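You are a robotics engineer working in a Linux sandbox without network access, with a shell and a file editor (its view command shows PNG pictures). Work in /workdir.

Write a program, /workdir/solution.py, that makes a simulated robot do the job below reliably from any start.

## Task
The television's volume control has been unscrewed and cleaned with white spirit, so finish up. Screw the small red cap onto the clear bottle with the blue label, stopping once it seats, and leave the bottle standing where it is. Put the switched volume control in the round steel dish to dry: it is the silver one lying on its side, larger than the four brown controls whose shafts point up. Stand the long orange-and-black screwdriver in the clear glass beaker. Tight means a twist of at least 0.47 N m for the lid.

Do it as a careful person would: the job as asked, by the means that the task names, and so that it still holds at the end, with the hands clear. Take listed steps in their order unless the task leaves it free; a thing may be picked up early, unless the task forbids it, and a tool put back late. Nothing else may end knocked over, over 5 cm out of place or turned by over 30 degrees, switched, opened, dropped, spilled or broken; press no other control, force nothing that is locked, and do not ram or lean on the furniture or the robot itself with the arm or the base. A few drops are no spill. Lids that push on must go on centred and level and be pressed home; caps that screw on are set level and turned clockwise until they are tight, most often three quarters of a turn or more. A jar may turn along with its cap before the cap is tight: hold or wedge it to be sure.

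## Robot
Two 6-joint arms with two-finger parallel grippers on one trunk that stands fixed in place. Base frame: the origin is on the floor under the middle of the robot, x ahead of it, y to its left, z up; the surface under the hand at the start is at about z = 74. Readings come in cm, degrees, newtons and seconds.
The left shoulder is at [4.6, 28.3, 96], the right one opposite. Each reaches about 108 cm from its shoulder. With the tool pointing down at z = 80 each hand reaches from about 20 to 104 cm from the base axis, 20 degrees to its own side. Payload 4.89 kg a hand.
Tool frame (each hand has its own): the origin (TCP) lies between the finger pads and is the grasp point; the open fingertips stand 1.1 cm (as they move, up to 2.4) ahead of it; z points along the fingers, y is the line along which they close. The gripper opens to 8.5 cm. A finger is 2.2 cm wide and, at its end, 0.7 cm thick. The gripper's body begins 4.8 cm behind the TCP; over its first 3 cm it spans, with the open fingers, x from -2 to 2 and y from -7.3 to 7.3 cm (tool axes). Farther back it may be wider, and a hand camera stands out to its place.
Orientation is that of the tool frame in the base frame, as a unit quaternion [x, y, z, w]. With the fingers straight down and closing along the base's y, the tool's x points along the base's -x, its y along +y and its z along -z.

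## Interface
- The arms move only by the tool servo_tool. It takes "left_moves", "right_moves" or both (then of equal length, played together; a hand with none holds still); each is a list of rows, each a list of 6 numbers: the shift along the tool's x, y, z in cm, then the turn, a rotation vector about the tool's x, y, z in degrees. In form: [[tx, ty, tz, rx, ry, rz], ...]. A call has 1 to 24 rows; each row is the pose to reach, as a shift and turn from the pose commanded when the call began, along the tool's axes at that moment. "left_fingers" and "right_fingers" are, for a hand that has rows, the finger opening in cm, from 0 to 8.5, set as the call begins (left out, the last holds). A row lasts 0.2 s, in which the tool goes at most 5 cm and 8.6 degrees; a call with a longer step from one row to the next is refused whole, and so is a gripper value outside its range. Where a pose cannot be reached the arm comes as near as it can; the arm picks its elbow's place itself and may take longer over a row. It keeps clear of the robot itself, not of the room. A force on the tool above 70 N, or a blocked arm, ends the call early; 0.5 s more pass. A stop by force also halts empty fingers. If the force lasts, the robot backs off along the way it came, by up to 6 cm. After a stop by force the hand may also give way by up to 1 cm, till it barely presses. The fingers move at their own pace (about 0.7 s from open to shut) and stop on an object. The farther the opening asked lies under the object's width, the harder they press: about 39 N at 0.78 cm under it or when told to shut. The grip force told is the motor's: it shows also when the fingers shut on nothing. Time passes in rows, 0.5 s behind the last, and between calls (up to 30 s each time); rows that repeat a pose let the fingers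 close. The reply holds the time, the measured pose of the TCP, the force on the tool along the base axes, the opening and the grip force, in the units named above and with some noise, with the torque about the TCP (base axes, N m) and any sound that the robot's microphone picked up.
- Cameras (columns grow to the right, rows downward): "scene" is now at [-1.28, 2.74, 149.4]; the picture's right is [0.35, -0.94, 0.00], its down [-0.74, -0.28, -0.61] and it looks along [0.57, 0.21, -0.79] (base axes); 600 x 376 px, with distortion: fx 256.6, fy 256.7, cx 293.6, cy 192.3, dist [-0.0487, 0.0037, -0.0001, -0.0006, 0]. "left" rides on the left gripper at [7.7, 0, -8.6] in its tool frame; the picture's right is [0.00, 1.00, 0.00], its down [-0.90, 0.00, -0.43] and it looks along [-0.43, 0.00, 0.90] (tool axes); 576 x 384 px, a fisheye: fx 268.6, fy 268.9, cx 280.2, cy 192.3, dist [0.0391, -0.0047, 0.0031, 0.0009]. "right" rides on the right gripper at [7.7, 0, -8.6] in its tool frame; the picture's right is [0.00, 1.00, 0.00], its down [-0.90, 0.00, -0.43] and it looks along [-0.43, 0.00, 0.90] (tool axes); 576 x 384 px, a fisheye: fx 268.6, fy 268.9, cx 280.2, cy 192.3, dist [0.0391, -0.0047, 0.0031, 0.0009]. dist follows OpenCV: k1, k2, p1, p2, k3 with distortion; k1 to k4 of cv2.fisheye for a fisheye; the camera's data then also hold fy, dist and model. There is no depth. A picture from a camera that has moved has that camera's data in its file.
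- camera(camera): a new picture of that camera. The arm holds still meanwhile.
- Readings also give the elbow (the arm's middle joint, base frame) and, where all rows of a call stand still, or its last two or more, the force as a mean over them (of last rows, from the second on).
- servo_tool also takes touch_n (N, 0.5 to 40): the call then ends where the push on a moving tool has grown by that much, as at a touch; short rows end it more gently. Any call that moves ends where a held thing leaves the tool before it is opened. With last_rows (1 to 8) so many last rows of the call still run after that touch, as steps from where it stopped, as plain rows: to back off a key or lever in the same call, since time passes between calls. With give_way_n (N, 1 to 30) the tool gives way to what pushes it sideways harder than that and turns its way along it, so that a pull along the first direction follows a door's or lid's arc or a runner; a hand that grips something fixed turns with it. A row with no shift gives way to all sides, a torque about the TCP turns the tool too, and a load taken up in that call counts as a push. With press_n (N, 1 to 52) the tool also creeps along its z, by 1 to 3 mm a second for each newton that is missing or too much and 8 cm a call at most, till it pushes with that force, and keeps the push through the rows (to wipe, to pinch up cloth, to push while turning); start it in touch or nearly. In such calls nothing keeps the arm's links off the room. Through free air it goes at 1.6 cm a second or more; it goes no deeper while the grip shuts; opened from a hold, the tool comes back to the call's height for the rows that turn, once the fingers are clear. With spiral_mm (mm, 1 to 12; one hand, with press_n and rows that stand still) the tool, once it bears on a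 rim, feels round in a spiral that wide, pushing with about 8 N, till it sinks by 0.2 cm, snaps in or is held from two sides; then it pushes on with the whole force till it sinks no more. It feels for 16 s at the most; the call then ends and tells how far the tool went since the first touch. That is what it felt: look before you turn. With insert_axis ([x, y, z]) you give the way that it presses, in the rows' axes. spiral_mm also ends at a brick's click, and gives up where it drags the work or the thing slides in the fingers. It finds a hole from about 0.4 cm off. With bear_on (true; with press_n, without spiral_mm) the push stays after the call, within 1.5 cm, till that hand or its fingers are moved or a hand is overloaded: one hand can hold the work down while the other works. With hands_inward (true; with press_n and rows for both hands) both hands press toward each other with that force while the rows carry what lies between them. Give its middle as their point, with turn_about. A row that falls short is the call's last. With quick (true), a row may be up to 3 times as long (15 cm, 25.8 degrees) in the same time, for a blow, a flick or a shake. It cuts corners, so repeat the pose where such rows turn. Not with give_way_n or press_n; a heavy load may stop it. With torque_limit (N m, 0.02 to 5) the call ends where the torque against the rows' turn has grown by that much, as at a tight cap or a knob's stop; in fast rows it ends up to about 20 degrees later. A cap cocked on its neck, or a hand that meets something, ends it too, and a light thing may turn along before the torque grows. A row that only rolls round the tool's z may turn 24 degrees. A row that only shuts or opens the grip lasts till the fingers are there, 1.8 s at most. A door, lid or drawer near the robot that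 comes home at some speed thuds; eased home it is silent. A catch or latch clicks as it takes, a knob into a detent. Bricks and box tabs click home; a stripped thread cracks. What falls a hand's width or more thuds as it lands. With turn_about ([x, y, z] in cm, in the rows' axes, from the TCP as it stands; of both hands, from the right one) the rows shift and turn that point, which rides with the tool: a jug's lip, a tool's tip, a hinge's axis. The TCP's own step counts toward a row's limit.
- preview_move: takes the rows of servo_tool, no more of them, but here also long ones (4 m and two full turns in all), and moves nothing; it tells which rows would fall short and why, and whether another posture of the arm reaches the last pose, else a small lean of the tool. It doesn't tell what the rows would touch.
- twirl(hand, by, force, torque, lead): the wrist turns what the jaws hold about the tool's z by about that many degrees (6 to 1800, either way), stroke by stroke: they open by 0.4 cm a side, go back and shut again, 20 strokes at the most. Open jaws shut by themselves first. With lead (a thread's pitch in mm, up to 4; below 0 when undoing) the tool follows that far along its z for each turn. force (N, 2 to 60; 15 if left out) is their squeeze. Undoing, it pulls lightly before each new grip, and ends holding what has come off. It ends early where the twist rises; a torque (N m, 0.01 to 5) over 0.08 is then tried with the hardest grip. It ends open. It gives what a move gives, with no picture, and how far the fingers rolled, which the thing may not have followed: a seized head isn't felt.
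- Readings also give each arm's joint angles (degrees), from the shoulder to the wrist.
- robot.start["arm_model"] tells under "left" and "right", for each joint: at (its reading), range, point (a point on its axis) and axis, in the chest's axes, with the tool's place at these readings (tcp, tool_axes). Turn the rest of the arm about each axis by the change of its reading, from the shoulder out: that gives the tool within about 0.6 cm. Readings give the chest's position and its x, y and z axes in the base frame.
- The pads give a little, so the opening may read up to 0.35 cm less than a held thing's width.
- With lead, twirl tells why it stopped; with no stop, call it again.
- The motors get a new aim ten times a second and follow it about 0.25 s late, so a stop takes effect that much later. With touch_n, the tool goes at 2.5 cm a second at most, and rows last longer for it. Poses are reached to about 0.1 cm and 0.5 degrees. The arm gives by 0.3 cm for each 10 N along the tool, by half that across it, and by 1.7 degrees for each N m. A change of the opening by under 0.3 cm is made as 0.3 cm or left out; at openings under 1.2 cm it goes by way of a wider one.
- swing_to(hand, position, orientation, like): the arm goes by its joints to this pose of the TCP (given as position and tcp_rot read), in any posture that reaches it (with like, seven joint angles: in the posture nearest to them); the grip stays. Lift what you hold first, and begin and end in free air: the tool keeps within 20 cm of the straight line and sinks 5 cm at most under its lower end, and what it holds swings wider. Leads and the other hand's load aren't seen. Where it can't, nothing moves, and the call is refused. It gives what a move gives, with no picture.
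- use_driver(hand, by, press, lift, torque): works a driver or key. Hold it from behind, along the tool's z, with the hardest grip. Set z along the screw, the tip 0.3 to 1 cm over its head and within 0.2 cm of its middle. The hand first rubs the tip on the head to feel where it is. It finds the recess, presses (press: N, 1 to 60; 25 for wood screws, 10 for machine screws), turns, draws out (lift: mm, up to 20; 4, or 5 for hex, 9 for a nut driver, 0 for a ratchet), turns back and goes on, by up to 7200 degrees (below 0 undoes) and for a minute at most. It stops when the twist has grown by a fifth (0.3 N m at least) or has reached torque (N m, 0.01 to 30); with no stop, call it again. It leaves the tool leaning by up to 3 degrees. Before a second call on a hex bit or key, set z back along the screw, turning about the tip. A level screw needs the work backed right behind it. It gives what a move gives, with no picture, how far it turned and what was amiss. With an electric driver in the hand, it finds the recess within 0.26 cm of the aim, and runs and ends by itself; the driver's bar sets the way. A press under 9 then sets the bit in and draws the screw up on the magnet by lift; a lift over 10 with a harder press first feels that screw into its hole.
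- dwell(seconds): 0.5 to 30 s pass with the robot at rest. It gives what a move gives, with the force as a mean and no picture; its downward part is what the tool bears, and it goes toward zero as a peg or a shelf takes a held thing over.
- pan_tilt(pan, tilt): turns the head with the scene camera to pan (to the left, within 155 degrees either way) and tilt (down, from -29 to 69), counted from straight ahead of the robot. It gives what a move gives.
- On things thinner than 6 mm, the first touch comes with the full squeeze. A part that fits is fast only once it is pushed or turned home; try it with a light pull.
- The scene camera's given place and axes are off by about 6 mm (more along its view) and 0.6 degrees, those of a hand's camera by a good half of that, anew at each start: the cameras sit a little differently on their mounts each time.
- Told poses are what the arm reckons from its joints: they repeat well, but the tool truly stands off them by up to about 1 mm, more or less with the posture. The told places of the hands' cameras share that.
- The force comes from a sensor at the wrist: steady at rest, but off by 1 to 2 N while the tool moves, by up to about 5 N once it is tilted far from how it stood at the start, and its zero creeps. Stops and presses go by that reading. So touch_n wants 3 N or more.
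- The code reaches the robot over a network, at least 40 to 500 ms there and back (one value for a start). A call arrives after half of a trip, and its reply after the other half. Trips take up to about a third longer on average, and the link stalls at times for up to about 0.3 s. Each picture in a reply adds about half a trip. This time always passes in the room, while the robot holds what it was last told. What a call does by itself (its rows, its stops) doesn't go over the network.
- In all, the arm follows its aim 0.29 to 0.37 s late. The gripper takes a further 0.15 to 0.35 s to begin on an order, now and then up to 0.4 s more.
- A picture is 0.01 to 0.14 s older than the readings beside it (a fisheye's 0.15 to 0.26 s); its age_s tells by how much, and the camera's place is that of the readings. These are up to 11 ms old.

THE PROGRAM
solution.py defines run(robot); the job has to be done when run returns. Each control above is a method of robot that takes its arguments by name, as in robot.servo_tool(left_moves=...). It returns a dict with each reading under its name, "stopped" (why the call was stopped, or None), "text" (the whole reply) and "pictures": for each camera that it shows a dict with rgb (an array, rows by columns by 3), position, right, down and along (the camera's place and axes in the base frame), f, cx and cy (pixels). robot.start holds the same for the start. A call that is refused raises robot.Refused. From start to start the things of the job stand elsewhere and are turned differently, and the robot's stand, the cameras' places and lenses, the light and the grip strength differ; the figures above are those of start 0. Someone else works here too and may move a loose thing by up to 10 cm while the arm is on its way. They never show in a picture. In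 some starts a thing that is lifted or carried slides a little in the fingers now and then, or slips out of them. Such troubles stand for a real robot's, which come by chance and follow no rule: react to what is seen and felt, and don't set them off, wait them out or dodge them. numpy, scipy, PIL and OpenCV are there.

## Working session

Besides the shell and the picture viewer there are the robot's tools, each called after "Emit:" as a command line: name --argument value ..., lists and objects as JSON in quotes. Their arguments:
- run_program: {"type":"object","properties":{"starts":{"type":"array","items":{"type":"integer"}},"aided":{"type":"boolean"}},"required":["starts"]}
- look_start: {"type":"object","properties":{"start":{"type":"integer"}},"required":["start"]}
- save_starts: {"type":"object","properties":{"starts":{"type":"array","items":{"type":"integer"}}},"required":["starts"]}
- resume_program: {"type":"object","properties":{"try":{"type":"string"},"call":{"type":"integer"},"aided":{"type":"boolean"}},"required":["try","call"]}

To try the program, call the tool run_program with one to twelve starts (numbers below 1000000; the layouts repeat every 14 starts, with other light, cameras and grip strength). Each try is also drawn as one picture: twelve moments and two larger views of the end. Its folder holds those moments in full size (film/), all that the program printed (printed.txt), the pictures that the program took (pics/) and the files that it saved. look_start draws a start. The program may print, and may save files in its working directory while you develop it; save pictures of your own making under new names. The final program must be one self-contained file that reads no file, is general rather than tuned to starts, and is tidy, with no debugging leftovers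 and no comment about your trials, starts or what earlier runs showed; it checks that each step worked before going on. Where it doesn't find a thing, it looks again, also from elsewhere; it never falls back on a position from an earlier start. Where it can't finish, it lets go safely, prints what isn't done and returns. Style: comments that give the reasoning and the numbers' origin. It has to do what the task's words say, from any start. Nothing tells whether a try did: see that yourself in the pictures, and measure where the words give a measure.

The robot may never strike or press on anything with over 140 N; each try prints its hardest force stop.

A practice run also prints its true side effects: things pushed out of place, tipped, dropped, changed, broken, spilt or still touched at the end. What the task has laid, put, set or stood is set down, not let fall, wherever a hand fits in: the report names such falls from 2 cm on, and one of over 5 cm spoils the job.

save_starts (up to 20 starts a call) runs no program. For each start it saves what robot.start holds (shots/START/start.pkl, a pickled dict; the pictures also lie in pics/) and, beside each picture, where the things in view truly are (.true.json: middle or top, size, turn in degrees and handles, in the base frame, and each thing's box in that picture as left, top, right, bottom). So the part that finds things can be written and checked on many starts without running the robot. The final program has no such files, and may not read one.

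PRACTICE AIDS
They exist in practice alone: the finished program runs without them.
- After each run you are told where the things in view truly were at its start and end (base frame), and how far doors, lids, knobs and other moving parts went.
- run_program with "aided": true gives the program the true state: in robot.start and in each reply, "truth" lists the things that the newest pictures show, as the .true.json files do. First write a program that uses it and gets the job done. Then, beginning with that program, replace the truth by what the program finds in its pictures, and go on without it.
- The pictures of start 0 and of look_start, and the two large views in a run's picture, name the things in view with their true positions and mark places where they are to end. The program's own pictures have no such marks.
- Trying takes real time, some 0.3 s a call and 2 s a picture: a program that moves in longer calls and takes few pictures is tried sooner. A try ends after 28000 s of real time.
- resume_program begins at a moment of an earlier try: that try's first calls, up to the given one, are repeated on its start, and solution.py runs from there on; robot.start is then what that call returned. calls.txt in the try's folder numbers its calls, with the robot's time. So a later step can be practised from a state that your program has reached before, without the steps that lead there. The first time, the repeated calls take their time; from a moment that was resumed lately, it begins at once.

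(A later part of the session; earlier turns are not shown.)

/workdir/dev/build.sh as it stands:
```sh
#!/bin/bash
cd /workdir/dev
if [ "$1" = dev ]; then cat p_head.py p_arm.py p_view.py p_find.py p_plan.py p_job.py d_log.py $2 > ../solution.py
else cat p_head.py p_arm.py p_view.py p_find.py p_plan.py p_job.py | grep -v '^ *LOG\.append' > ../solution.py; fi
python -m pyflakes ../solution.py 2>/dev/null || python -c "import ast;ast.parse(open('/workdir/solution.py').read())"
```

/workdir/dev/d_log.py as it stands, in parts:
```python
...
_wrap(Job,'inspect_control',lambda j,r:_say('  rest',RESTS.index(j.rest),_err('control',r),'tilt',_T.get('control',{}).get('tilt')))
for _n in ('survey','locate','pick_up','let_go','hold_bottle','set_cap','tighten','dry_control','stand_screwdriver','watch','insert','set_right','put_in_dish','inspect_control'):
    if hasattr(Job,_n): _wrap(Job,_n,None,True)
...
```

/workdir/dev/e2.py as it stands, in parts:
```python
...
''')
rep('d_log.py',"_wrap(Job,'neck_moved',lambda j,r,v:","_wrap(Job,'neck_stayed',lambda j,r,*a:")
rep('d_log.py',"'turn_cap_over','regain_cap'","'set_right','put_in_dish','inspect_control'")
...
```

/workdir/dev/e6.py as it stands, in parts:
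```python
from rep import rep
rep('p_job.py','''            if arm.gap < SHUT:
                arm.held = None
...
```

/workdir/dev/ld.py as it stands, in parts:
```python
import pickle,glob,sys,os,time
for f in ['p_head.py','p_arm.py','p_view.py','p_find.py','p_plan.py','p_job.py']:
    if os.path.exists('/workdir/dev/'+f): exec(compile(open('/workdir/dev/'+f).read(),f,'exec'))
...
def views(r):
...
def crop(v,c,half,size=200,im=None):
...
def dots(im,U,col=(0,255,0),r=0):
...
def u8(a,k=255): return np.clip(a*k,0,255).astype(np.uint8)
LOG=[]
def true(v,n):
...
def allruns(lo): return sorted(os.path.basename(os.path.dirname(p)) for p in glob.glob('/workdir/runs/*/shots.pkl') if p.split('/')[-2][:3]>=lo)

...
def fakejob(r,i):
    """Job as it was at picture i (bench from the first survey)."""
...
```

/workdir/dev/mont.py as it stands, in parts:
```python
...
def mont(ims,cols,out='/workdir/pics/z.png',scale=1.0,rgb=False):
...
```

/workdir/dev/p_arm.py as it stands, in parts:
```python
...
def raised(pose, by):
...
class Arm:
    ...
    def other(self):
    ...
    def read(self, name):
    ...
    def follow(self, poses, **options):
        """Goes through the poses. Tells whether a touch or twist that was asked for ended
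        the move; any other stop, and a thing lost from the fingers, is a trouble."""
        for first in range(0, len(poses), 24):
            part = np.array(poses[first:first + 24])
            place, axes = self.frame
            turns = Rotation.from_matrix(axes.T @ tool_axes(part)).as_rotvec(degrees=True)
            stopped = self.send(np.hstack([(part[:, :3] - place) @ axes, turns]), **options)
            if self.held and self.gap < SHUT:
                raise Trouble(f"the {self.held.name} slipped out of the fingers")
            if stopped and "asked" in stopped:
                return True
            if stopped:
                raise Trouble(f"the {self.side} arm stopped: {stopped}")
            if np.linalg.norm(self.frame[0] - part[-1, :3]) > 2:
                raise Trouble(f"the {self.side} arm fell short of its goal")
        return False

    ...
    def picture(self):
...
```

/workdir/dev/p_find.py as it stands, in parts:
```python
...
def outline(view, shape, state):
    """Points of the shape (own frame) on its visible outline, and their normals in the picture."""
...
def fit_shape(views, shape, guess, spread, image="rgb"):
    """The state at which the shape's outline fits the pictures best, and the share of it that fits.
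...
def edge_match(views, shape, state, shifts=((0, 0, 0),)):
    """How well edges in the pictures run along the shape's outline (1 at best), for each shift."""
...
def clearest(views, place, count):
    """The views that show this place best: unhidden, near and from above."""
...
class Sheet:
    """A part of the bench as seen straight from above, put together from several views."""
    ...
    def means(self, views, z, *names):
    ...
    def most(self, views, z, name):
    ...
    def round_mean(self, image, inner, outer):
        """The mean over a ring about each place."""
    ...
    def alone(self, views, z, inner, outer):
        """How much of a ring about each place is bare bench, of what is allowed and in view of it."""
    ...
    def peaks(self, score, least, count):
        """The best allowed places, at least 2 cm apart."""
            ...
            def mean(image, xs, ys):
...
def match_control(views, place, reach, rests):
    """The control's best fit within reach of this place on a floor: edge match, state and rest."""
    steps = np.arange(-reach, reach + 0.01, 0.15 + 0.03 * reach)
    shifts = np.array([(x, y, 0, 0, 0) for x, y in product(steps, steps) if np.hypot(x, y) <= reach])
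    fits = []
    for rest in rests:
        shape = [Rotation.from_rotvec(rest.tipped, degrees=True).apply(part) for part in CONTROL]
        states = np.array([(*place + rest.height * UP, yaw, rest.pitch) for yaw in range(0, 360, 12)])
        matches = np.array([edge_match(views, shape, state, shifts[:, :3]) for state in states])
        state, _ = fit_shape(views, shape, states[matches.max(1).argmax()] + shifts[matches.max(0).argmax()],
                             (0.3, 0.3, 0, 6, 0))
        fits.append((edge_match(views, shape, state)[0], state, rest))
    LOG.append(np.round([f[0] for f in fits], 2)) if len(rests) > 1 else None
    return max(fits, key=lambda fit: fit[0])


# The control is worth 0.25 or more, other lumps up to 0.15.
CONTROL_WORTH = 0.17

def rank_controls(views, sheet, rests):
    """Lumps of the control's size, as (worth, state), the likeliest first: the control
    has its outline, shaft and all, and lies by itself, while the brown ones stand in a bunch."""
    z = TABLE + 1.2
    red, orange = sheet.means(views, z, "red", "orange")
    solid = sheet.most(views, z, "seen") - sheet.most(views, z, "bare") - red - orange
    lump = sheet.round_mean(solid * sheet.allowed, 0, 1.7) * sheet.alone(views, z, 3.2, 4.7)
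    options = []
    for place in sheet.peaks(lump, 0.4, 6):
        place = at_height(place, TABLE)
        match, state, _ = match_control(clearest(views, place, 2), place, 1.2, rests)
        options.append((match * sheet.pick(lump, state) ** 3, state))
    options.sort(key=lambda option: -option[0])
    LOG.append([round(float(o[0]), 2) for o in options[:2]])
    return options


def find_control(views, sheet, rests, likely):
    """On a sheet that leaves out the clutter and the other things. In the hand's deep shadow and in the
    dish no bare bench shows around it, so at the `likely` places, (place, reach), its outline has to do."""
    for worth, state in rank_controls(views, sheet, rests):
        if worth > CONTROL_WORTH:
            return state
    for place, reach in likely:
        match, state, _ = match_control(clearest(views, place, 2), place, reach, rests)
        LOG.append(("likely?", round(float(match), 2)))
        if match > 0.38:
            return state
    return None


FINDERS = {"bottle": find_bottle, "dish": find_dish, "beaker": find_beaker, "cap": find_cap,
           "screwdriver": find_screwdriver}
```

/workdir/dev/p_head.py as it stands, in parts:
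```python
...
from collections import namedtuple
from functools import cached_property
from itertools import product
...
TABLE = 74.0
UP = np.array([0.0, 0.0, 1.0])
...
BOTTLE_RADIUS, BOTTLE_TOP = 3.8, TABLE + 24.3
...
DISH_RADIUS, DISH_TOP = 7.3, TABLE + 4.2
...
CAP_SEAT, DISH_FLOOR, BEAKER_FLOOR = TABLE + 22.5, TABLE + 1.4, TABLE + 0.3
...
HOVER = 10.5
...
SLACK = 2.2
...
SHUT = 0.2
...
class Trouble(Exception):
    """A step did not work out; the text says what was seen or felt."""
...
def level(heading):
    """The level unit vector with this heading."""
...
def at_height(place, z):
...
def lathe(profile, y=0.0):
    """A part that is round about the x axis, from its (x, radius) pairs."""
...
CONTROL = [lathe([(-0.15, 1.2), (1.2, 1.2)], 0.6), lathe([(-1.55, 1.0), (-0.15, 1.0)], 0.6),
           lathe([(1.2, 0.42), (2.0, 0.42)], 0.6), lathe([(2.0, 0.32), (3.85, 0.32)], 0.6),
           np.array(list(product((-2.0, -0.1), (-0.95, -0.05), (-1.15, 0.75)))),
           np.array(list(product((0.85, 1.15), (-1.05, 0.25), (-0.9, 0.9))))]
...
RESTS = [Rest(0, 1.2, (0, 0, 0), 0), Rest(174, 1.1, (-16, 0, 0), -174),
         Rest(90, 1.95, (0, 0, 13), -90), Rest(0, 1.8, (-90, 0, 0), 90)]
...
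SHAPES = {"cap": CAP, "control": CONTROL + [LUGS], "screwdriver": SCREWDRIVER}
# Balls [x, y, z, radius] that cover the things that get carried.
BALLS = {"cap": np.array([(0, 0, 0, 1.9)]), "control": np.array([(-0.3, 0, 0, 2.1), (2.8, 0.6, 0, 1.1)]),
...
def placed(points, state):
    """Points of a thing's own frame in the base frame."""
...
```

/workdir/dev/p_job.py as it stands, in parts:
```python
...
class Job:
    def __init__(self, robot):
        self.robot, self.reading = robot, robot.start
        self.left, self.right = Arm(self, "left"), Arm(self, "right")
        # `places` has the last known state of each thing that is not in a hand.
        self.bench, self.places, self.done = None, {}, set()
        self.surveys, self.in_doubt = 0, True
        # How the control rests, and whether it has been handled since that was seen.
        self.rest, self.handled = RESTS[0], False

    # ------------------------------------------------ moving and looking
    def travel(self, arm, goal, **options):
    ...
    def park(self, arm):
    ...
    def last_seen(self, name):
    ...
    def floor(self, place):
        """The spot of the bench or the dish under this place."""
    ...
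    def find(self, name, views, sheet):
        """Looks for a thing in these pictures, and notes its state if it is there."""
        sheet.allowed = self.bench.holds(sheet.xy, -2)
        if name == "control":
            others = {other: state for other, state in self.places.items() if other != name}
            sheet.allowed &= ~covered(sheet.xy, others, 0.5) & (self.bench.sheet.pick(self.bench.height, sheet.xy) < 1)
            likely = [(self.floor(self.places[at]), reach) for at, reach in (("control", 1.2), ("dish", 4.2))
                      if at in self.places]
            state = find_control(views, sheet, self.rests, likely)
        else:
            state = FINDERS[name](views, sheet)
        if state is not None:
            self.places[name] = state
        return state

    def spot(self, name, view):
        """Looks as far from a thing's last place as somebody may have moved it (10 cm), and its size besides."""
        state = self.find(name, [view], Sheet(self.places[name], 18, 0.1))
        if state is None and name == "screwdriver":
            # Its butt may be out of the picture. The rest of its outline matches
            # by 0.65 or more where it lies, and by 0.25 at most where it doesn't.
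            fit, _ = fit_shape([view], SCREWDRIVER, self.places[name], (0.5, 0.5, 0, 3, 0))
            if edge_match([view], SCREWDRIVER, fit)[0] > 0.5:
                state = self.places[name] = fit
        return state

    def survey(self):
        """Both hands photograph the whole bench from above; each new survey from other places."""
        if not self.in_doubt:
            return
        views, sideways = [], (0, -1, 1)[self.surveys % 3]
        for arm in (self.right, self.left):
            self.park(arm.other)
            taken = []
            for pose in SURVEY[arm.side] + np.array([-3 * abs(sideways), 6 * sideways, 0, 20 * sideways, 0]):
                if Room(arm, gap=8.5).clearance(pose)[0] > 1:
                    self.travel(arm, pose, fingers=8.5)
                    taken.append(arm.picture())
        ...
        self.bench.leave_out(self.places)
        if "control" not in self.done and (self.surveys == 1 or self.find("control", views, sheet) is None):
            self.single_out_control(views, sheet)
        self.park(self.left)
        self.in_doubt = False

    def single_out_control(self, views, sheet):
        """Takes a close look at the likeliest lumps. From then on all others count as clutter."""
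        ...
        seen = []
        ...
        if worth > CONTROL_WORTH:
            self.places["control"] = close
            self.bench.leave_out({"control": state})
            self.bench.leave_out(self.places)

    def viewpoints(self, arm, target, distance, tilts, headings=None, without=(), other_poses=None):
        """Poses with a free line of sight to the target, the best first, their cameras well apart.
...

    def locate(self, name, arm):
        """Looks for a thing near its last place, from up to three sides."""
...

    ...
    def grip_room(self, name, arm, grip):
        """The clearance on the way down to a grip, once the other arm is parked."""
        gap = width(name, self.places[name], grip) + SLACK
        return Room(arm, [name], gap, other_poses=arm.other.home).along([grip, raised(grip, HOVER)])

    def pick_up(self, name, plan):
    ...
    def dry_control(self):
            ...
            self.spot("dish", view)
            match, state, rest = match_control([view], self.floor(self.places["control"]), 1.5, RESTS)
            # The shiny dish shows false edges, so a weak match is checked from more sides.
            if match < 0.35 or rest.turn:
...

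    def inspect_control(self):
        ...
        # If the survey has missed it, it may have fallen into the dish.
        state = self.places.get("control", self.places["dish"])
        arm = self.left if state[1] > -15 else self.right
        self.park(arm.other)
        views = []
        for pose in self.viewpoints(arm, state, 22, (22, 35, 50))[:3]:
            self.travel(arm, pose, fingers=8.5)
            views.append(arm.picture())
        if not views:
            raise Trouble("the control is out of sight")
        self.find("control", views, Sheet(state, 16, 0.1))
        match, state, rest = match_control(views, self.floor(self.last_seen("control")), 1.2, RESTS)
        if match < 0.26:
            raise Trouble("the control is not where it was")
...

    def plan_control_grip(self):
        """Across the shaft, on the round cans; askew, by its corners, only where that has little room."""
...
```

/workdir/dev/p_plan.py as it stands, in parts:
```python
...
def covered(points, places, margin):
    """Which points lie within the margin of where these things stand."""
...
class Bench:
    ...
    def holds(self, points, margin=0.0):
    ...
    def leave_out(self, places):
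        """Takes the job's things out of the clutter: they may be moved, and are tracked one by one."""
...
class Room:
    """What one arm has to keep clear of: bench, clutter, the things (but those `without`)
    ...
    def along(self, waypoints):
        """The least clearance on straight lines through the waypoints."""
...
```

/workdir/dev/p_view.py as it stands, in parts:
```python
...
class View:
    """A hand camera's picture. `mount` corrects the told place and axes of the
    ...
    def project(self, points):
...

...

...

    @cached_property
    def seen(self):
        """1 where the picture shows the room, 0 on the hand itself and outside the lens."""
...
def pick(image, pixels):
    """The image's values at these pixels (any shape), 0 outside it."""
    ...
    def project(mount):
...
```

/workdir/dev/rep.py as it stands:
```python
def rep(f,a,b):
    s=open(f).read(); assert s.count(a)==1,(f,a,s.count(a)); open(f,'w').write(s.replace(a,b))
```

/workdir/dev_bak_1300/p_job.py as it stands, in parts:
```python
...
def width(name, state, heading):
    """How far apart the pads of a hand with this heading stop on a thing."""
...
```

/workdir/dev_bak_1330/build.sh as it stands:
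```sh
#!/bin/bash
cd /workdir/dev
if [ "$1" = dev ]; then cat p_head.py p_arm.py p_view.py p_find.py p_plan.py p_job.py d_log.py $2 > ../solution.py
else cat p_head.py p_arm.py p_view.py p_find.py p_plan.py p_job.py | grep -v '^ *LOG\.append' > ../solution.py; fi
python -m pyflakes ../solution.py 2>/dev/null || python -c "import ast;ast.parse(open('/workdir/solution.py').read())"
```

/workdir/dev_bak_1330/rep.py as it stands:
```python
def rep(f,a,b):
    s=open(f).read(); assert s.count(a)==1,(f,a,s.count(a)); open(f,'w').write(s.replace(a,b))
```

View /workdir/pics/z.png

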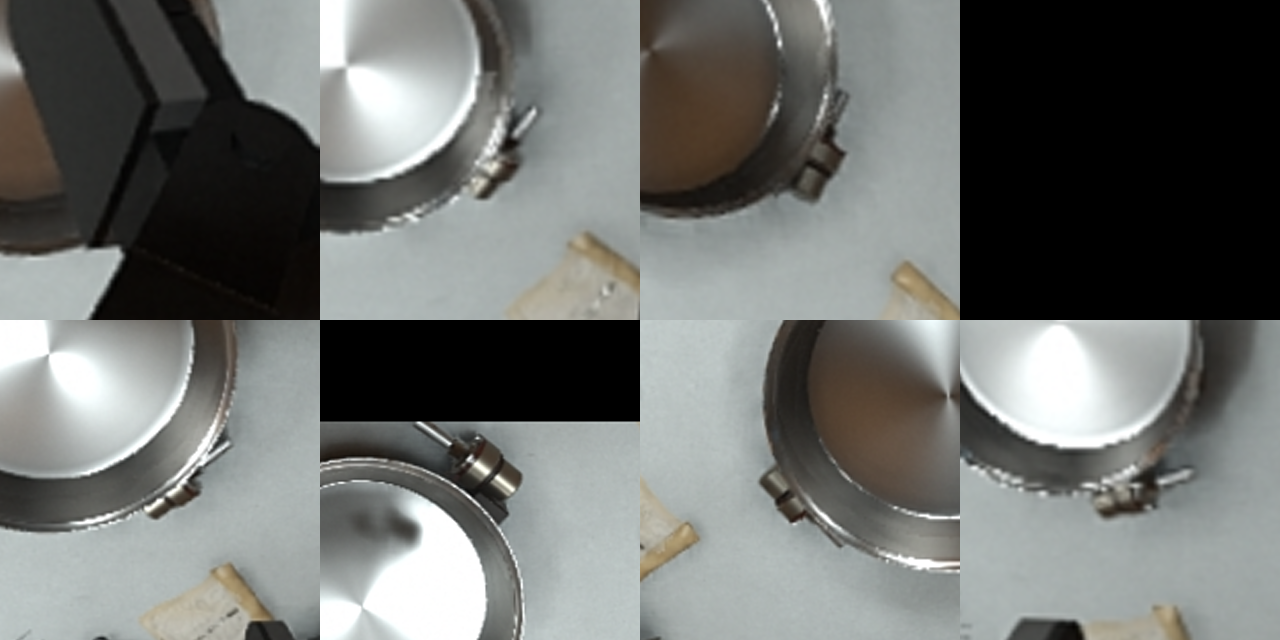

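```bash
cd /workdir/dev
cat > t63.py <<'E'
from ld import *
from copy import copy
def without(self, solids):
    view = copy(self)
    view.seen = self.seen.copy()
    for points in solids:
        cv2.fillConvexPoly(view.seen, cv2.convexHull(np.int32(self.project(points))), 0)
    view.bare = self.bare * view.seen
    return view
View.without=without
j,V=fakejob('034_start95',23)
sol=[placed(lathe([(-4.2,6.6),(0,DISH_RADIUS+0.5)]),j.places['dish']),placed(lathe([(-24.3,4.1),(-9,4.1)]),j.places['bottle'])]
c=np.array([77.4,24.7,75.1]); ims=[]
sv=[i for i,v in enumerate(V) if v.tag=='survey']
for k in (8,16,24):
    vs=[V[i].without(sol) for i in sv[k:k+8]]
    sheet=Sheet((82,-8),(44,62),0.2)
    others={n:s for n,s in j.places.items() if n not in('dish','control')}
    sheet.allowed=j.bench.holds(sheet.xy,1.5)&~covered(sheet.xy,others,0.5)&(j.bench.sheet.pick(j.bench.height,sheet.xy)<0.2)
    z=TABLE+1.2
    solid=sheet.most(vs,z,'seen')-sheet.most(vs,z,'bare')
    lump=sheet.round_mean(solid*sheet.allowed,0,1.7)
    P=sheet.peaks(lump,0.1,8)
    print([(np.round(p).tolist(),round(float(sheet.pick(lump,p)),2),round(float(match_control(clearest(vs,at_height(p,TABLE),2),at_height(p,TABLE),1.5,RESTS)[0]),2)) for p in P])
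    ims.append(np.dstack([u8(solid),u8(solid*sheet.allowed),u8(~sheet.allowed,90)])[::-1,::-1])
mont(ims,2,scale=1.0)
vs=[V[i].without(sol) for i in (23,24,25)]
for w in (vs,vs[1:2],vs[:1],vs[2:]):
    LOG.clear(); m,s,r=match_control(w,at_height(c+(0.8,0.5,0),TABLE),1.8,RESTS); print(LOG,s)
E
python t63.py; grep -n "inspect_control" -B8 -A8 ../runs/034_start96/log.txt | sed -n 24,44p | cut -c1-220
```

```text
[([63.0, 24.0], 0.82, 0.26), ([121.0, -59.0], 0.62, 0.1), ([114.0, 18.0], 0.61, 0.16), ([78.0, 26.0], 0.61, 0.56), ([111.0, -62.0], 0.58, 0.17), ([71.0, 29.0], 0.53, 0.26), ([90.0, 35.0], 0.42, 0.27), ([107.0, -57.0], 0.42, 0.17)]
[([109.0, -62.0], 1.0, 0.36), ([110.0, -64.0], 1.0, 0.26), ([115.0, -54.0], 0.94, 0.16), ([68.0, 28.0], 0.83, 0.43), ([96.0, -49.0], 0.73, 0.29), ([78.0, 25.0], 0.69, 0.53), ([90.0, -50.0], 0.56, 0.28), ([121.0, -61.0], 0.56, 0.3)]
[([67.0, 27.0], 0.74, 0.24), ([64.0, 26.0], 0.74, 0.33), ([78.0, 25.0], 0.68, 0.42), ([121.0, -61.0], 0.61, 0.22), ([114.0, 7.0], 0.54, 0.27), ([72.0, 28.0], 0.5, 0.27), ([112.0, -63.0], 0.47, 0.15), ([97.0, -67.0], 0.46, 0.37)]
[array([0.45, 0.67, 0.2 , 0.11])] [ 77.21  24.82  75.1  307.35 174.  ]
[array([0.28, 0.55, 0.39, 0.35])] [ 77.16  24.91  75.1  307.2  174.  ]
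[array([0.25, 0.35, 0.1 , 0.22])] [ 77.27  24.62  75.1  314.9  174.  ]
[array([0.35, 0.39, 0.2 , 0.23])] [ 77.34  24.79  75.1  311.04 174.  ]
107- 311.1   find dish [59.2 37.2 78.2  0.  90. ] err [0.1 0.  2.1]
108- 311.1       [0.74, 0.23]
109- 311.1       [ 0.25  0.16 -0.03  0.33]
110: 311.1 > inspect_control
111- 316.0   pic22 left [60.3 37.4 90.4  9.6 11.9]
112- 321.2   pic23 left [ 59.3  36.2  90.4 -90.8  12. ]
113- 330.1   pic24 left [ 58.9  38.3  90.5 109.6  11.9]
114- 330.1   find control NONE
115- 330.1       [0.18 0.25 0.17 0.25] [0.17 0.23 0.25 0.25] [0.02, 0.0] [0.24 0.21 0.14 0.21] ('likely?', 0.24) [0.26 0.19 0.24 0.24] ('likely?', 0.26)
116- 330.1   rest 3 [ 60.4  37.5  77.2 213.    0. ] err [0.15 0.12 0.6 ] 1 tilt 0
117- 330.1       [0.3  0.14 0.14 0.3 ]
118- 330.1 > pick_up control
--
152- 395.8       [0.19 0.19 0.26 0.23] [0.17 0.2  0.08 0.22] [0.2  0.18 0.18 0.21] [0.2  0.19 0.17 0.25] [0.19 0.18 0.18 0.24] [0.2  0.19 0.13 0.26] [0.05, 0.05] [0.28 0.25 0.07 0.29] ('likely?', 0.29) [0.19 0.29 0.27 0.
153- 395.8 > single_out_control
154- 427.6   pic37 left [ 80.8 -19.4  89.6 -31.3  35.2]
155- 436.6   pic38 left [93.3 13.4 90.4 -9.8 20.1]
156- 436.6   control [ 60.4  37.5  77.2 213.    0. ] err [0.15 0.12 0.6 ] 1 bench 49.0 48.5
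157- 436.6       [0.17 0.21 0.35 0.2 ] [0.29 0.31 0.05 0.3 ] [0.31 0.27 0.33 0.3 ] [0.3  0.27 0.3  0.34] [0.13 0.16 0.45 0.19] [0.28 0.28 0.35 0.23] [0.17, 0.15] [0.25 0.22 0.25 0.35] [0.31 0.26 0.22 0.25] [0.21 0.37 0.2
158- 445.2 > dry_control
159- 445.2 > pick_up control
```

View /workdir/pics/z.png

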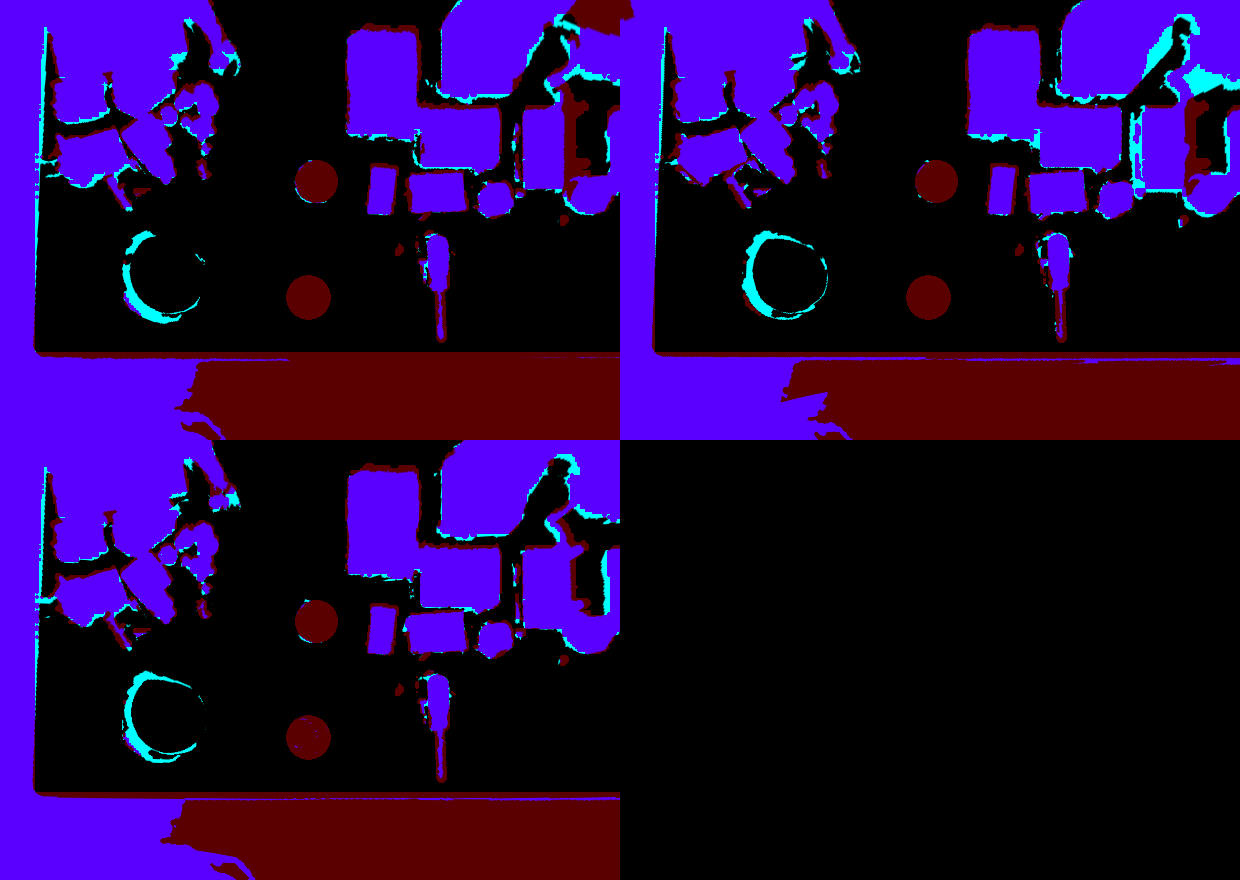

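```bash
cd /workdir/dev; cat > t64.py <<'E'
from ld import *
V=views('034_start96'); ims=[]
for i in (21,22,23,24):
    v=V[i]; t=true(v,'control'); im,f=crop(v,t,5,300); ims.append(im.copy())
    p,n=outline(v,CONTROL,t); dots(im,f(v.project(placed(p,t)))); ims.append(im)
    print(i,np.round(edge_match([v],CONTROL,fit_shape([v],CONTROL,t,(.3,.3,0,6,0))[0]),2))
mont(ims[::2]+ims[1::2],4,rgb=True)
E
python t64.py; cd ../runs; python - <<'E'
import glob,re
for f in sorted(glob.glob('0[23]*/log.txt')):
    L=open(f).read()
    m=re.findall(r"find dish.*\n.*\n +[\d.]+ +(\[[-\d. ]+\])\n",L)
    if m: print(f[:12],*m,end=' | ')
E
```

```text
21 [0.3]
22 [0.27]
23 [0.52]
24 [0.47]
022_start44/ [0.44 0.17 0.16 0.18] | 022_start46/ [0.5  0.15 0.03 0.21] | 022_start50/ [0.53 0.34 0.38 0.3 ] | 022_start51/ [0.65 0.4  0.31 0.31] | 022_start52/ [0.28 0.25 0.34 0.23] | 022_start53/ [0.62 0.32 0.48 0.38] | 022_start54/ [0.58 0.27 0.57 0.52] | 022_start55/ [0.61 0.36 0.33 0.37] | 025_start48/ [0.52 0.3  0.28 0.25] | 026_start56/ [0.55 0.36 0.25 0.44] | 026_start57/ [0.57 0.29 0.49 0.47] | 026_start58/ [0.4  0.19 0.3  0.25] | 026_start60/ [0.58 0.33 0.38 0.38] | 026_start61/ [0.44 0.21 0.32 0.35] | 026_start62/ [0.51 0.28 0.31 0.27] | 026_start63/ [0.6  0.2  0.41 0.28] | 026_start64/ [0.59 0.32 0.34 0.4 ] | 026_start65/ [0.64 0.34 0.27 0.25] | 026_start66/ [0.61 0.29 0.29 0.25] | 026_start67/ [0.57 0.27 0.36 0.31] | 032_start56/ [0.55 0.34 0.26 0.27] | 032_start59/ [0.64 0.36 0.27 0.47] | 032_start70/ [0.55 0.31 0.32 0.4 ] | 032_start71/ [0.58 0.37 0.38 0.48] | 032_start72/ [0.43 0.27 0.33 0.22] | 032_start73/ [0.55 0.24 0.32 0.33] | 032_start74/ [0.37 0.27 0.3  0.22] | 032_start75/ [0.44 0.33 0.4  0.41] | 032_start76/ [0.47 0.29 0.35 0.41] | 032_start77/ [0.54 0.29 0.34 0.37] | 032_start78/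 [0.54 0.35 0.27 0.22] | 032_start79/ [0.54 0.34 0.4  0.38] | 034_start100 [0.41 0.19 0.32 0.18] | 034_start101 [0.61 0.39 0.21 0.36] | 034_start102 [0.34 0.2  0.18 0.19] | 034_start85/ [0.63 0.38 0.28 0.45] | 034_start92/ [0.52 0.24 0.41 0.32] | 034_start93/ [0.57 0.43 0.46 0.33] | 034_start94/ [0.24 0.3  0.26 0.25] | 034_start96/ [ 0.25  0.16 -0.03  0.33] [0.42 0.2  0.21 0.25] | 034_start97/ [0.56 0.41 0.35 0.37] | 034_start98/ [0.55 0.34 0.22 0.26] | 034_start99/ [0.65 0.39 0.32 0.42] | 
```

View /workdir/pics/z.png

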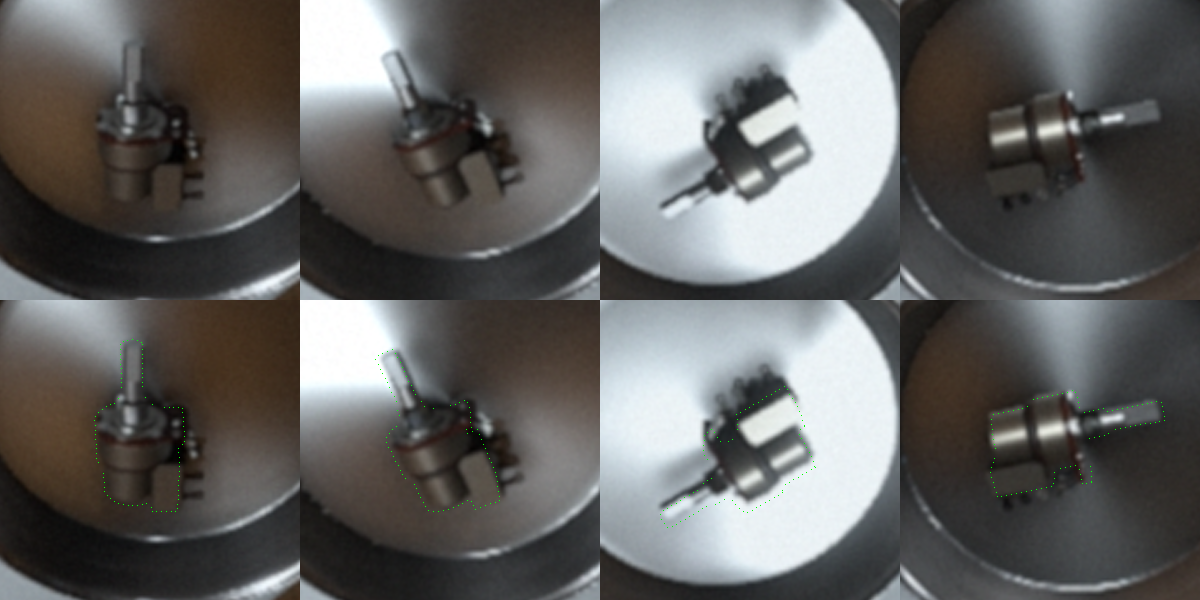

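```bash
cd /workdir/dev; cat > t65.py <<'E'
from ld import *
from itertools import groupby
PLAY=np.array([(x,y,0) for x,y in product(np.arange(-.24,.25,.08),repeat=2)])
def both(views, place, reach, rests):
    steps = np.arange(-reach, reach + 0.01, 0.15 + 0.03 * reach)
    shifts = np.array([(x, y, 0, 0, 0) for x, y in product(steps, steps) if np.hypot(x, y) <= reach])
    A,B=[],[]
    for rest in rests:
        shape = [Rotation.from_rotvec(rest.tipped, degrees=True).apply(part) for part in CONTROL]
        states = np.array([(*place + rest.height * UP, yaw, rest.pitch) for yaw in range(0, 360, 12)])
        matches = np.array([edge_match(views, shape, state, shifts[:, :3]) for state in states])
        state, _ = fit_shape(views, shape, states[matches.max(1).argmax()] + shifts[matches.max(0).argmax()], (0.3, 0.3, 0, 6, 0))
        A.append(edge_match(views, shape, state)[0]); B.append(np.mean([edge_match([v],shape,state,PLAY).max() for v in views]))
    return np.array(A),np.array(B)
for r in allruns('022'):
    if 'inspect_control' not in open(f'/workdir/runs/{r}/log.txt').read() or r=='034_start95': continue
    V=views(r)
    for tag,g in groupby(V,lambda v:v.tag):
        g=list(g)
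        if tag=='inspect_control' and 'control' in g[-1].T:
            t=true(g[-1],'control'); z=DISH_FLOOR if t[2]>76.2 else TABLE
            a,b=both(g,at_height(t+(0.3,0.3,0,0,0),z),1.2,RESTS)
            n=max(both(g,at_height(t+(*(3.5*level(np.array(h,float)))[:2],0,0,0),z),1.2,RESTS)[1].max() for h in (0,180))
            print(r,len(g),'dish' if z>TABLE else '    ',g[-1].T['control']['tilt'],a,b,round(n,2))
E
python t65.py
```

```text
022_start52 3 dish 0 [0.45 0.13 0.22 0.3 ] [0.49 0.19 0.24 0.3 ] 0.14
022_start54 3      0 [0.42 0.17 0.12 0.3 ] [0.51 0.24 0.19 0.31] 0.21
024_start48 3      164 [0.41 0.46 0.36 0.41] [0.15 0.16 0.13 0.16] 0.1
024_start48 3      164 [0.43 0.43 0.4  0.45] [0.15 0.16 0.15 0.16] 0.11
024_start48 3      164 [0.39 0.43 0.3  0.38] [0.16 0.15 0.11 0.15] 0.11
024_start48 3      164 [0.39 0.44 0.39 0.26] [0.14 0.16 0.14 0.1 ] 0.12
024_start48 3      164 [0.42 0.51 0.41 0.29] [0.16 0.17 0.15 0.11] 0.11
025_start48 3      164 [0.42 0.48 0.36 0.29] [0.16 0.17 0.14 0.11] 0.13
025_start48 3      164 [0.31 0.45 0.26 0.27] [0.34 0.59 0.3  0.34] 0.23
025_start48 3      164 [0.28 0.47 0.27 0.38] [0.31 0.67 0.31 0.41] 0.17
025_start48 3      0 [0.42 0.19 0.2  0.31] [0.54 0.29 0.24 0.34] 0.2
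025_start48 3      164 [0.25 0.44 0.16 0.3 ] [0.29 0.58 0.2  0.35] 0.19
025_start48 3      0 [0.31 0.2  0.16 0.23] [0.46 0.28 0.24 0.27] 0.23
026_start57 2      0 [0.62 0.29 0.25 0.3 ] [0.66 0.31 0.34 0.33] 0.21
026_start61 3      0 [0.54 0.22 0.22 0.35] [0.57 0.28 0.29 0.38] 0.17
026_start66 1      0 [0.62 0.31 0.34 0.44] [0.62 0.34 0.37 0.44] 0.18
032_start77 3      0 [0.41 0.23 0.26 0.29] [0.46 0.31 0.29 0.33] 0.25
032_start79 3      164 [0.24 0.58 0.22 0.24] [0.29 0.64 0.32 0.3 ] 0.19
032_start79 3      0 [0.55 0.13 0.21 0.36] [0.55 0.21 0.28 0.41] 0.23
034_start101 2      0 [0.48 0.34 0.35 0.37] [0.52 0.34 0.36 0.38] 0.17
034_start101 3 dish 0 [0.37 0.16 0.17 0.2 ] [0.5  0.29 0.23 0.36] 0.21
034_start101 3 dish 0 [0.38 0.19 0.17 0.18] [0.51 0.28 0.22 0.33] 0.2
034_start101 3 dish 0 [0.45 0.21 0.16 0.2 ] [0.52 0.3  0.21 0.26] 0.24
034_start102 3 dish 0 [0.56 0.19 0.16 0.34] [0.58 0.26 0.32 0.41] 0.25
034_start92 2      0 [0.49 0.28 0.19 0.19] [0.56 0.27 0.3  0.23] 0.34
034_start94 1      0 [0.5  0.36 0.27 0.32] [0.5  0.36 0.39 0.33] 0.21
034_start94 3 dish 0 [0.44 0.2  0.21 0.29] [0.45 0.24 0.27 0.31] 0.15
034_start94 3 dish 0 [0.45 0.21 0.2  0.33] [0.46 0.22 0.24 0.37] 0.16
034_start96 3      0 [0.4  0.24 0.23 0.29] [0.46 0.32 0.26 0.36] 0.16
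034_start96 3 dish 0 [0.29 0.2  0.14 0.3 ] [0.33 0.27 0.23 0.35] 0.2
034_start96 3 dish 0 [0.33 0.13 0.18 0.3 ] [0.4  0.22 0.22 0.34] 0.19
```

```bash
cd /workdir/dev; cat > e7.py <<'E'
from rep import rep
rep('p_head.py','''from functools import cached_property''','''from copy import copy
from functools import cached_property''')
rep('p_head.py','''# Balls [x, y, z, radius] that cover the things that get carried.''','''# Dish and bottle, with x upward from their tops and 0.4 cm to spare: they may hide a thing at their foot.
SOLIDS = {"dish": lathe([(TABLE - DISH_TOP, 6.6), (0, DISH_RADIUS + 0.5)]),
          "bottle": lathe([(TABLE - BOTTLE_TOP, BOTTLE_RADIUS + 0.4), (-9, BOTTLE_RADIUS + 0.4)])}
# Balls [x, y, z, radius] that cover the things that get carried.''')
rep('p_view.py','''    @cached_property
    def seen(self):''','''    def without(self, solids):
        """The same picture with all that these convex solids cover counted as not seen."""
        view = copy(self)
        view.seen = self.seen.copy()
        for points in solids:
            cv2.fillConvexPoly(view.seen, cv2.convexHull(np.int32(self.project(points))), 0)
        view.bare = self.bare * view.seen
        return view

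    @cached_property
    def seen(self):''')
s=open('p_find.py').read()
a=s.index('def find_control('); b=s.index('FINDERS =')
s=s[:a]+s[b:]
open('p_find.py','w').write(s)
rep('p_find.py','''    return max(fits, key=lambda fit: fit[0])


# The control is worth''','''    # In doubt it lies on its flat side: where it does not, the true rest wins by twice this margin.
    return max(fits, key=lambda fit: fit[0] + 0.06 * (fit[2] is RESTS[0]))


# The control is worth''')
rep('p_find.py','''def rank_controls(views, sheet, rests):
    """Lumps of the control's size, as (worth, state), the likeliest first: the control
    has its outline, shaft and all, and lies by itself, while the brown ones stand in a bunch."""
    z = TABLE + 1.2
    red, orange = sheet.means(views, z, "red", "orange")
    solid = sheet.most(views, z, "seen") - sheet.most(views, z, "bare") - red - orange
    lump = sheet.round_mean(solid * sheet.allowed, 0, 1.7) * sheet.alone(views, z, 3.2, 4.7)
''','''def lumps(views, sheet):
    """For each place how much of a disc of the control's size is neither bench, cap nor screwdriver."""
    z = TABLE + RESTS[0].height
    red, orange = sheet.means(views, z, "red", "orange")
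    solid = sheet.most(views, z, "seen") - sheet.most(views, z, "bare") - red - orange
    return sheet.round_mean(solid * sheet.allowed, 0, 1.7)


def rank_controls(views, sheet, rests):
    """Lumps of the control's size, as (worth, state), the likeliest first: the control
    has its outline, shaft and all, and lies by itself, while the brown ones stand in a bunch."""
    lump = lumps(views, sheet) * sheet.alone(views, TABLE + RESTS[0].height, 3.2, 4.7)
''')
rep('p_job.py','''        if name == "control":
            others = {other: state for other, state in self.places.items() if other != name}
            sheet.allowed &= ~covered(sheet.xy, others, 0.5) & (self.bench.sheet.pick(self.bench.height, sheet.xy) < 1)
            likely = [(self.floor(self.places[at]), reach) for at, reach in (("control", 1.2), ("dish", 4.2))
                      if at in self.places]
            state = find_control(views, sheet, self.rests, likely)
        else:
            state = FINDERS[name](views, sheet)
        if state is not None:
            self.places[name] = state
        return state
''','''        state = self.find_control(views, sheet) if name == "control" else FINDERS[name](views, sheet)
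        if state is not None:
            self.places[name] = state
        return state

    def vacant(self, points, *but):
        """Which points are free of clutter and of the job's things, but for those named."""
        others = {name: state for name, state in self.places.items() if name not in but}
        return ~covered(points, others, 0.5) & (self.bench.sheet.pick(self.bench.height, points) < 1)

    def unhidden(self, views):
        """The views without what dish and bottle may hide."""
        solids = [placed(solid, self.places[name]) for name, solid in SOLIDS.items() if name in self.places]
        return [view.without(solids) for view in views]

    def control_at(self, views, place, reach, rests, count=3):
        """The control's best fit near a place, in the dish or on the bench, from that many views at most."""
        place = self.floor(place)
        views = self.unhidden(views) if place[2] == TABLE else views
        return match_control(clearest(views, place, count), place, reach, rests)

    def find_control(self, views, sheet):
        """In the hand's deep shadow, and in or beside the dish, no bare bench shows around it. So at
        its last place and in the dish the outline has to do; chance edges there match by 0.3 at most."""
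        sheet.allowed &= self.vacant(sheet.xy, "control")
        for worth, state in rank_controls(views, sheet, self.rests):
            if worth > CONTROL_WORTH:
                return state
        for name, reach in (("control", 1.2), ("dish", 4.2)):
            if name in self.places:
                match, state, _ = self.control_at(views, self.places[name], reach, self.rests, 2)
                LOG.append(("likely?", round(float(match), 2)))
                if match > 0.38:
                    return state
        return None
''')
rep('p_job.py','''        if "control" not in self.done and (self.surveys == 1 or self.find("control", views, sheet) is None):
            self.single_out_control(views, sheet)
''','''        if "control" not in self.done:
            if not self.singled_out:
                self.single_out_control(views, sheet)
            elif self.find("control", views, sheet) is None:
                self.search_control(views, sheet)
''')
rep('p_job.py','''            self.places["control"] = close
            self.bench.leave_out({"control": state})
            self.bench.leave_out(self.places)
''','''            self.places["control"], self.singled_out = close, True
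            self.bench.leave_out({"control": state})
            self.bench.leave_out(self.places)

    def search_control(self, views, sheet):
        """After a fall it may lie against something. So lumps that are new get a close look, the best match first."""
        sheet.allowed = self.bench.holds(sheet.xy, 1.5) & self.vacant(sheet.xy, "control", "dish")
        places = sheet.peaks(lumps(self.unhidden(views), sheet), 0.3, 12)
        fits = sorted((self.control_at(views, place, 1.5, RESTS, 2) for place in places), key=lambda fit: -fit[0])
        for state in [state for match, state, _ in fits[:2] if match > 0.3]:
            match, state, _ = self.control_at(self.close_views(state), state, 1.2, RESTS)
            if match > 0.4 and self.vacant(state, "control", "dish"):
                self.places["control"], self.handled = state, True
                return
''')
rep('p_job.py','''        # How the control rests, and whether it has been handled since that was seen.
        self.rest, self.handled = RESTS[0], False
''','''        # Whether the control has been told from the clutter, how it rests, and whether it was handled since.
        self.singled_out, self.rest, self.handled = False, RESTS[0], False
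''')
rep('p_job.py','''        self.park(self.left)
        self.in_doubt = False''','''        for arm in (self.left, self.right):
            self.park(arm)
        self.in_doubt = False''')
rep('p_job.py','''            match, state, rest = match_control([view], self.floor(self.places["control"]), 1.5, RESTS)
''','''            match, state, rest = self.control_at([view], self.places["control"], 1.5, RESTS)
''')
rep('p_job.py','''        state = self.places.get("control", self.places["dish"])
        arm = self.left if state[1] > -15 else self.right
        self.park(arm.other)
        views = []
        for pose in self.viewpoints(arm, state, 22, (22, 35, 50))[:3]:
            self.travel(arm, pose, fingers=8.5)
            views.append(arm.picture())
        if not views:
            raise Trouble("the control is out of sight")
        self.find("control", views, Sheet(state, 16, 0.1))
        match, state, rest = match_control(views, self.floor(self.last_seen("control")), 1.2, RESTS)
''','''        state = self.places.get("control", self.places["dish"])
        views = self.close_views(state)
        if not views:
            raise Trouble("the control is out of sight")
        self.find("control", views, Sheet(state, 16, 0.1))
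        match, state, rest = self.control_at(views, self.last_seen("control"), 1.2, RESTS)
''')
rep('p_job.py','''    def locate(self, name, arm):''','''    def close_views(self, place):
        """Pictures of a place from 22 cm, from up to three sides."""
        arm, views = self.left if place[1] > -15 else self.right, []
        self.park(arm.other)
        for pose in self.viewpoints(arm, place, 22, (22, 35, 50))[:3]:
            self.travel(arm, pose, fingers=8.5)
            views.append(arm.picture())
        return views

    def locate(self, name, arm):''')
rep('p_arm.py','''            if self.held and self.gap < SHUT:
                raise Trouble(f"the {self.held.name} slipped out of the fingers")
            if stopped and "asked" in stopped:
                return True
''','''            asked = bool(stopped) and "asked" in stopped
            if stopped and not asked:
                # Fingers that have just lost their load take a moment to shut.
                self.job.reading = self.job.robot.dwell(seconds=1)
            if self.held and self.gap < SHUT:
                raise Trouble(f"the {self.held.name} slipped out of the fingers")
            if asked:
                return True
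''')
rep('d_log.py',"'put_in_dish','inspect_control'):","'put_in_dish','inspect_control','search_control'):")
E
python e7.py; cat x_res.py; sed -n 1,400p ../runs/034_start95/calls.txt | awk '$2>295 && $2<312'; grep -n "def pick" -A10 p_view.py | head -12
```

```text
_MODE='MODE'
def _run(robot):
    if 'arm_model' not in robot.start:
        robot.start['arm_model']=pickle.load(open('/workdir/shots/0/start.pkl','rb'))['arm_model']
    job=Job(robot)
    if _MODE=='cap':
        print(job.attempt(job.let_go, job.survey, job.cap_bottle))
    else:
        job.done.add('cap'); job.handled=True
        print(job.attempt(job.let_go, job.survey, job.dry_control))
    job.attempt(job.let_go)
144 296.2 s servo_tool
145 298.9 s servo_tool
146 301.2 s servo_tool
147 303.5 s servo_tool
148 307.2 s servo_tool
149 309.9 s servo_tool
150 311.3 s dwell
151 311.7 s camera
122:def pick(image, pixels):
123-    """The image's values at these pixels (any shape), 0 outside it."""
124-    flat = pixels.reshape(-1, 2).astype(np.float32)
125-    if not len(flat):
126-        return np.zeros(pixels.shape[:-1] + image.shape[2:])
127-    rows = np.resize(flat, (-(-len(flat) // 1024), 1024, 2))
128-    got = cv2.remap(np.asarray(image, np.float32), rows, None, cv2.INTER_LINEAR)
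129-    return got.reshape(-1, *image.shape[2:])[:len(flat)].reshape(pixels.shape[:-1] + image.shape[2:])
130-
131-
132-def doubled(normals):
```

```bash
cd /workdir/dev; cat > e8.py <<'E'
from rep import rep
rep('p_job.py','''            match, state, _ = self.control_at(self.close_views(state), state, 1.2, RESTS)
            if match > 0.4 and self.vacant(state, "control", "dish"):
                self.places["control"], self.handled = state, True
                return
''','''            close = self.close_views(state)
            if close:
                match, state, _ = self.control_at(close, state, 1.2, RESTS)
                if match > 0.4 and self.vacant(state, "control", "dish"):
                    self.places["control"], self.handled = state, True
                    return
''')
E
python e8.py; cat > t66.py <<'E'
from ld import *
j,V=fakejob('034_start95',23); j.handled=True; j.singled_out=True
sv=[i for i,v in enumerate(V) if v.tag=='survey']
j.close_views=lambda s:(print('look',s) or [V[i] for i in (23,24,25)])
for k in (8,16,24):
    j.places.pop('control',None); t=time.time()
    sheet=Sheet((82,-8),(44,62),0.2); vs=[V[i] for i in sv[k:k+8]]
    print(j.find('control',vs,sheet)); j.search_control(vs,sheet); print(j.places.get('control'),time.time()-t)
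j.handled=False; j.rest=RESTS[1]; LOG.clear(); a,g=j.plan_control_grip(); print(a.side,g,LOG[-1])
E
python t66.py; ./build.sh dev
```

```text
None
look [ 77.3   24.64  75.1  311.04 174.  ]
[ 77.16  24.9   75.1  307.   174.  ] 19.213729858398438
None
look [ 77.38  24.72  75.2  292.03   0.  ]
[ 77.16  24.91  75.1  307.2  174.  ] 19.66847276687622
None
look [100.6  -68.5   75.8  176.94   0.  ]
look [ 77.11  24.63  75.1  311.42 174.  ]
[ 77.16  24.91  75.1  307.21 174.  ] 18.743851900100708
left [ 77.16  24.91  76.54 -52.79   0.  ] ('grip the control', 0.86)
```

```bash
cd /workdir/dev; cat > e9.py <<'E'
from rep import rep
rep('p_job.py','''        gap = width(name, self.places[name], grip) + SLACK
        return Room(arm, [name], gap, other_poses=arm.other.home).along([grip, raised(grip, HOVER)])
''','''        state = self.places[name]
        room = Room(arm, [name], width(name, state, grip) + SLACK, other_poses=arm.other.home)
        if "dish" in self.places and self.floor(state)[2] == TABLE:
            # For a thing beside the dish, no finger may come down within its rim.
            room.posts = np.vstack([room.posts, (*self.places["dish"][:2], DISH_RADIUS, DISH_TOP)])
        return room.along([grip, raised(grip, HOVER)])
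''')
E
python e9.py; sed -i 's/for k in (8,16,24)/for k in (8,)/' t66.py; python t66.py; ./build.sh dev
```

```text
None
look [ 77.3   24.64  75.1  311.04 174.  ]
[ 77.16  24.9   75.1  307.   174.  ] 17.7226722240448
left [76.64 25.6  76.16 37.    0.  ] ('grip the control', -3.65)
```

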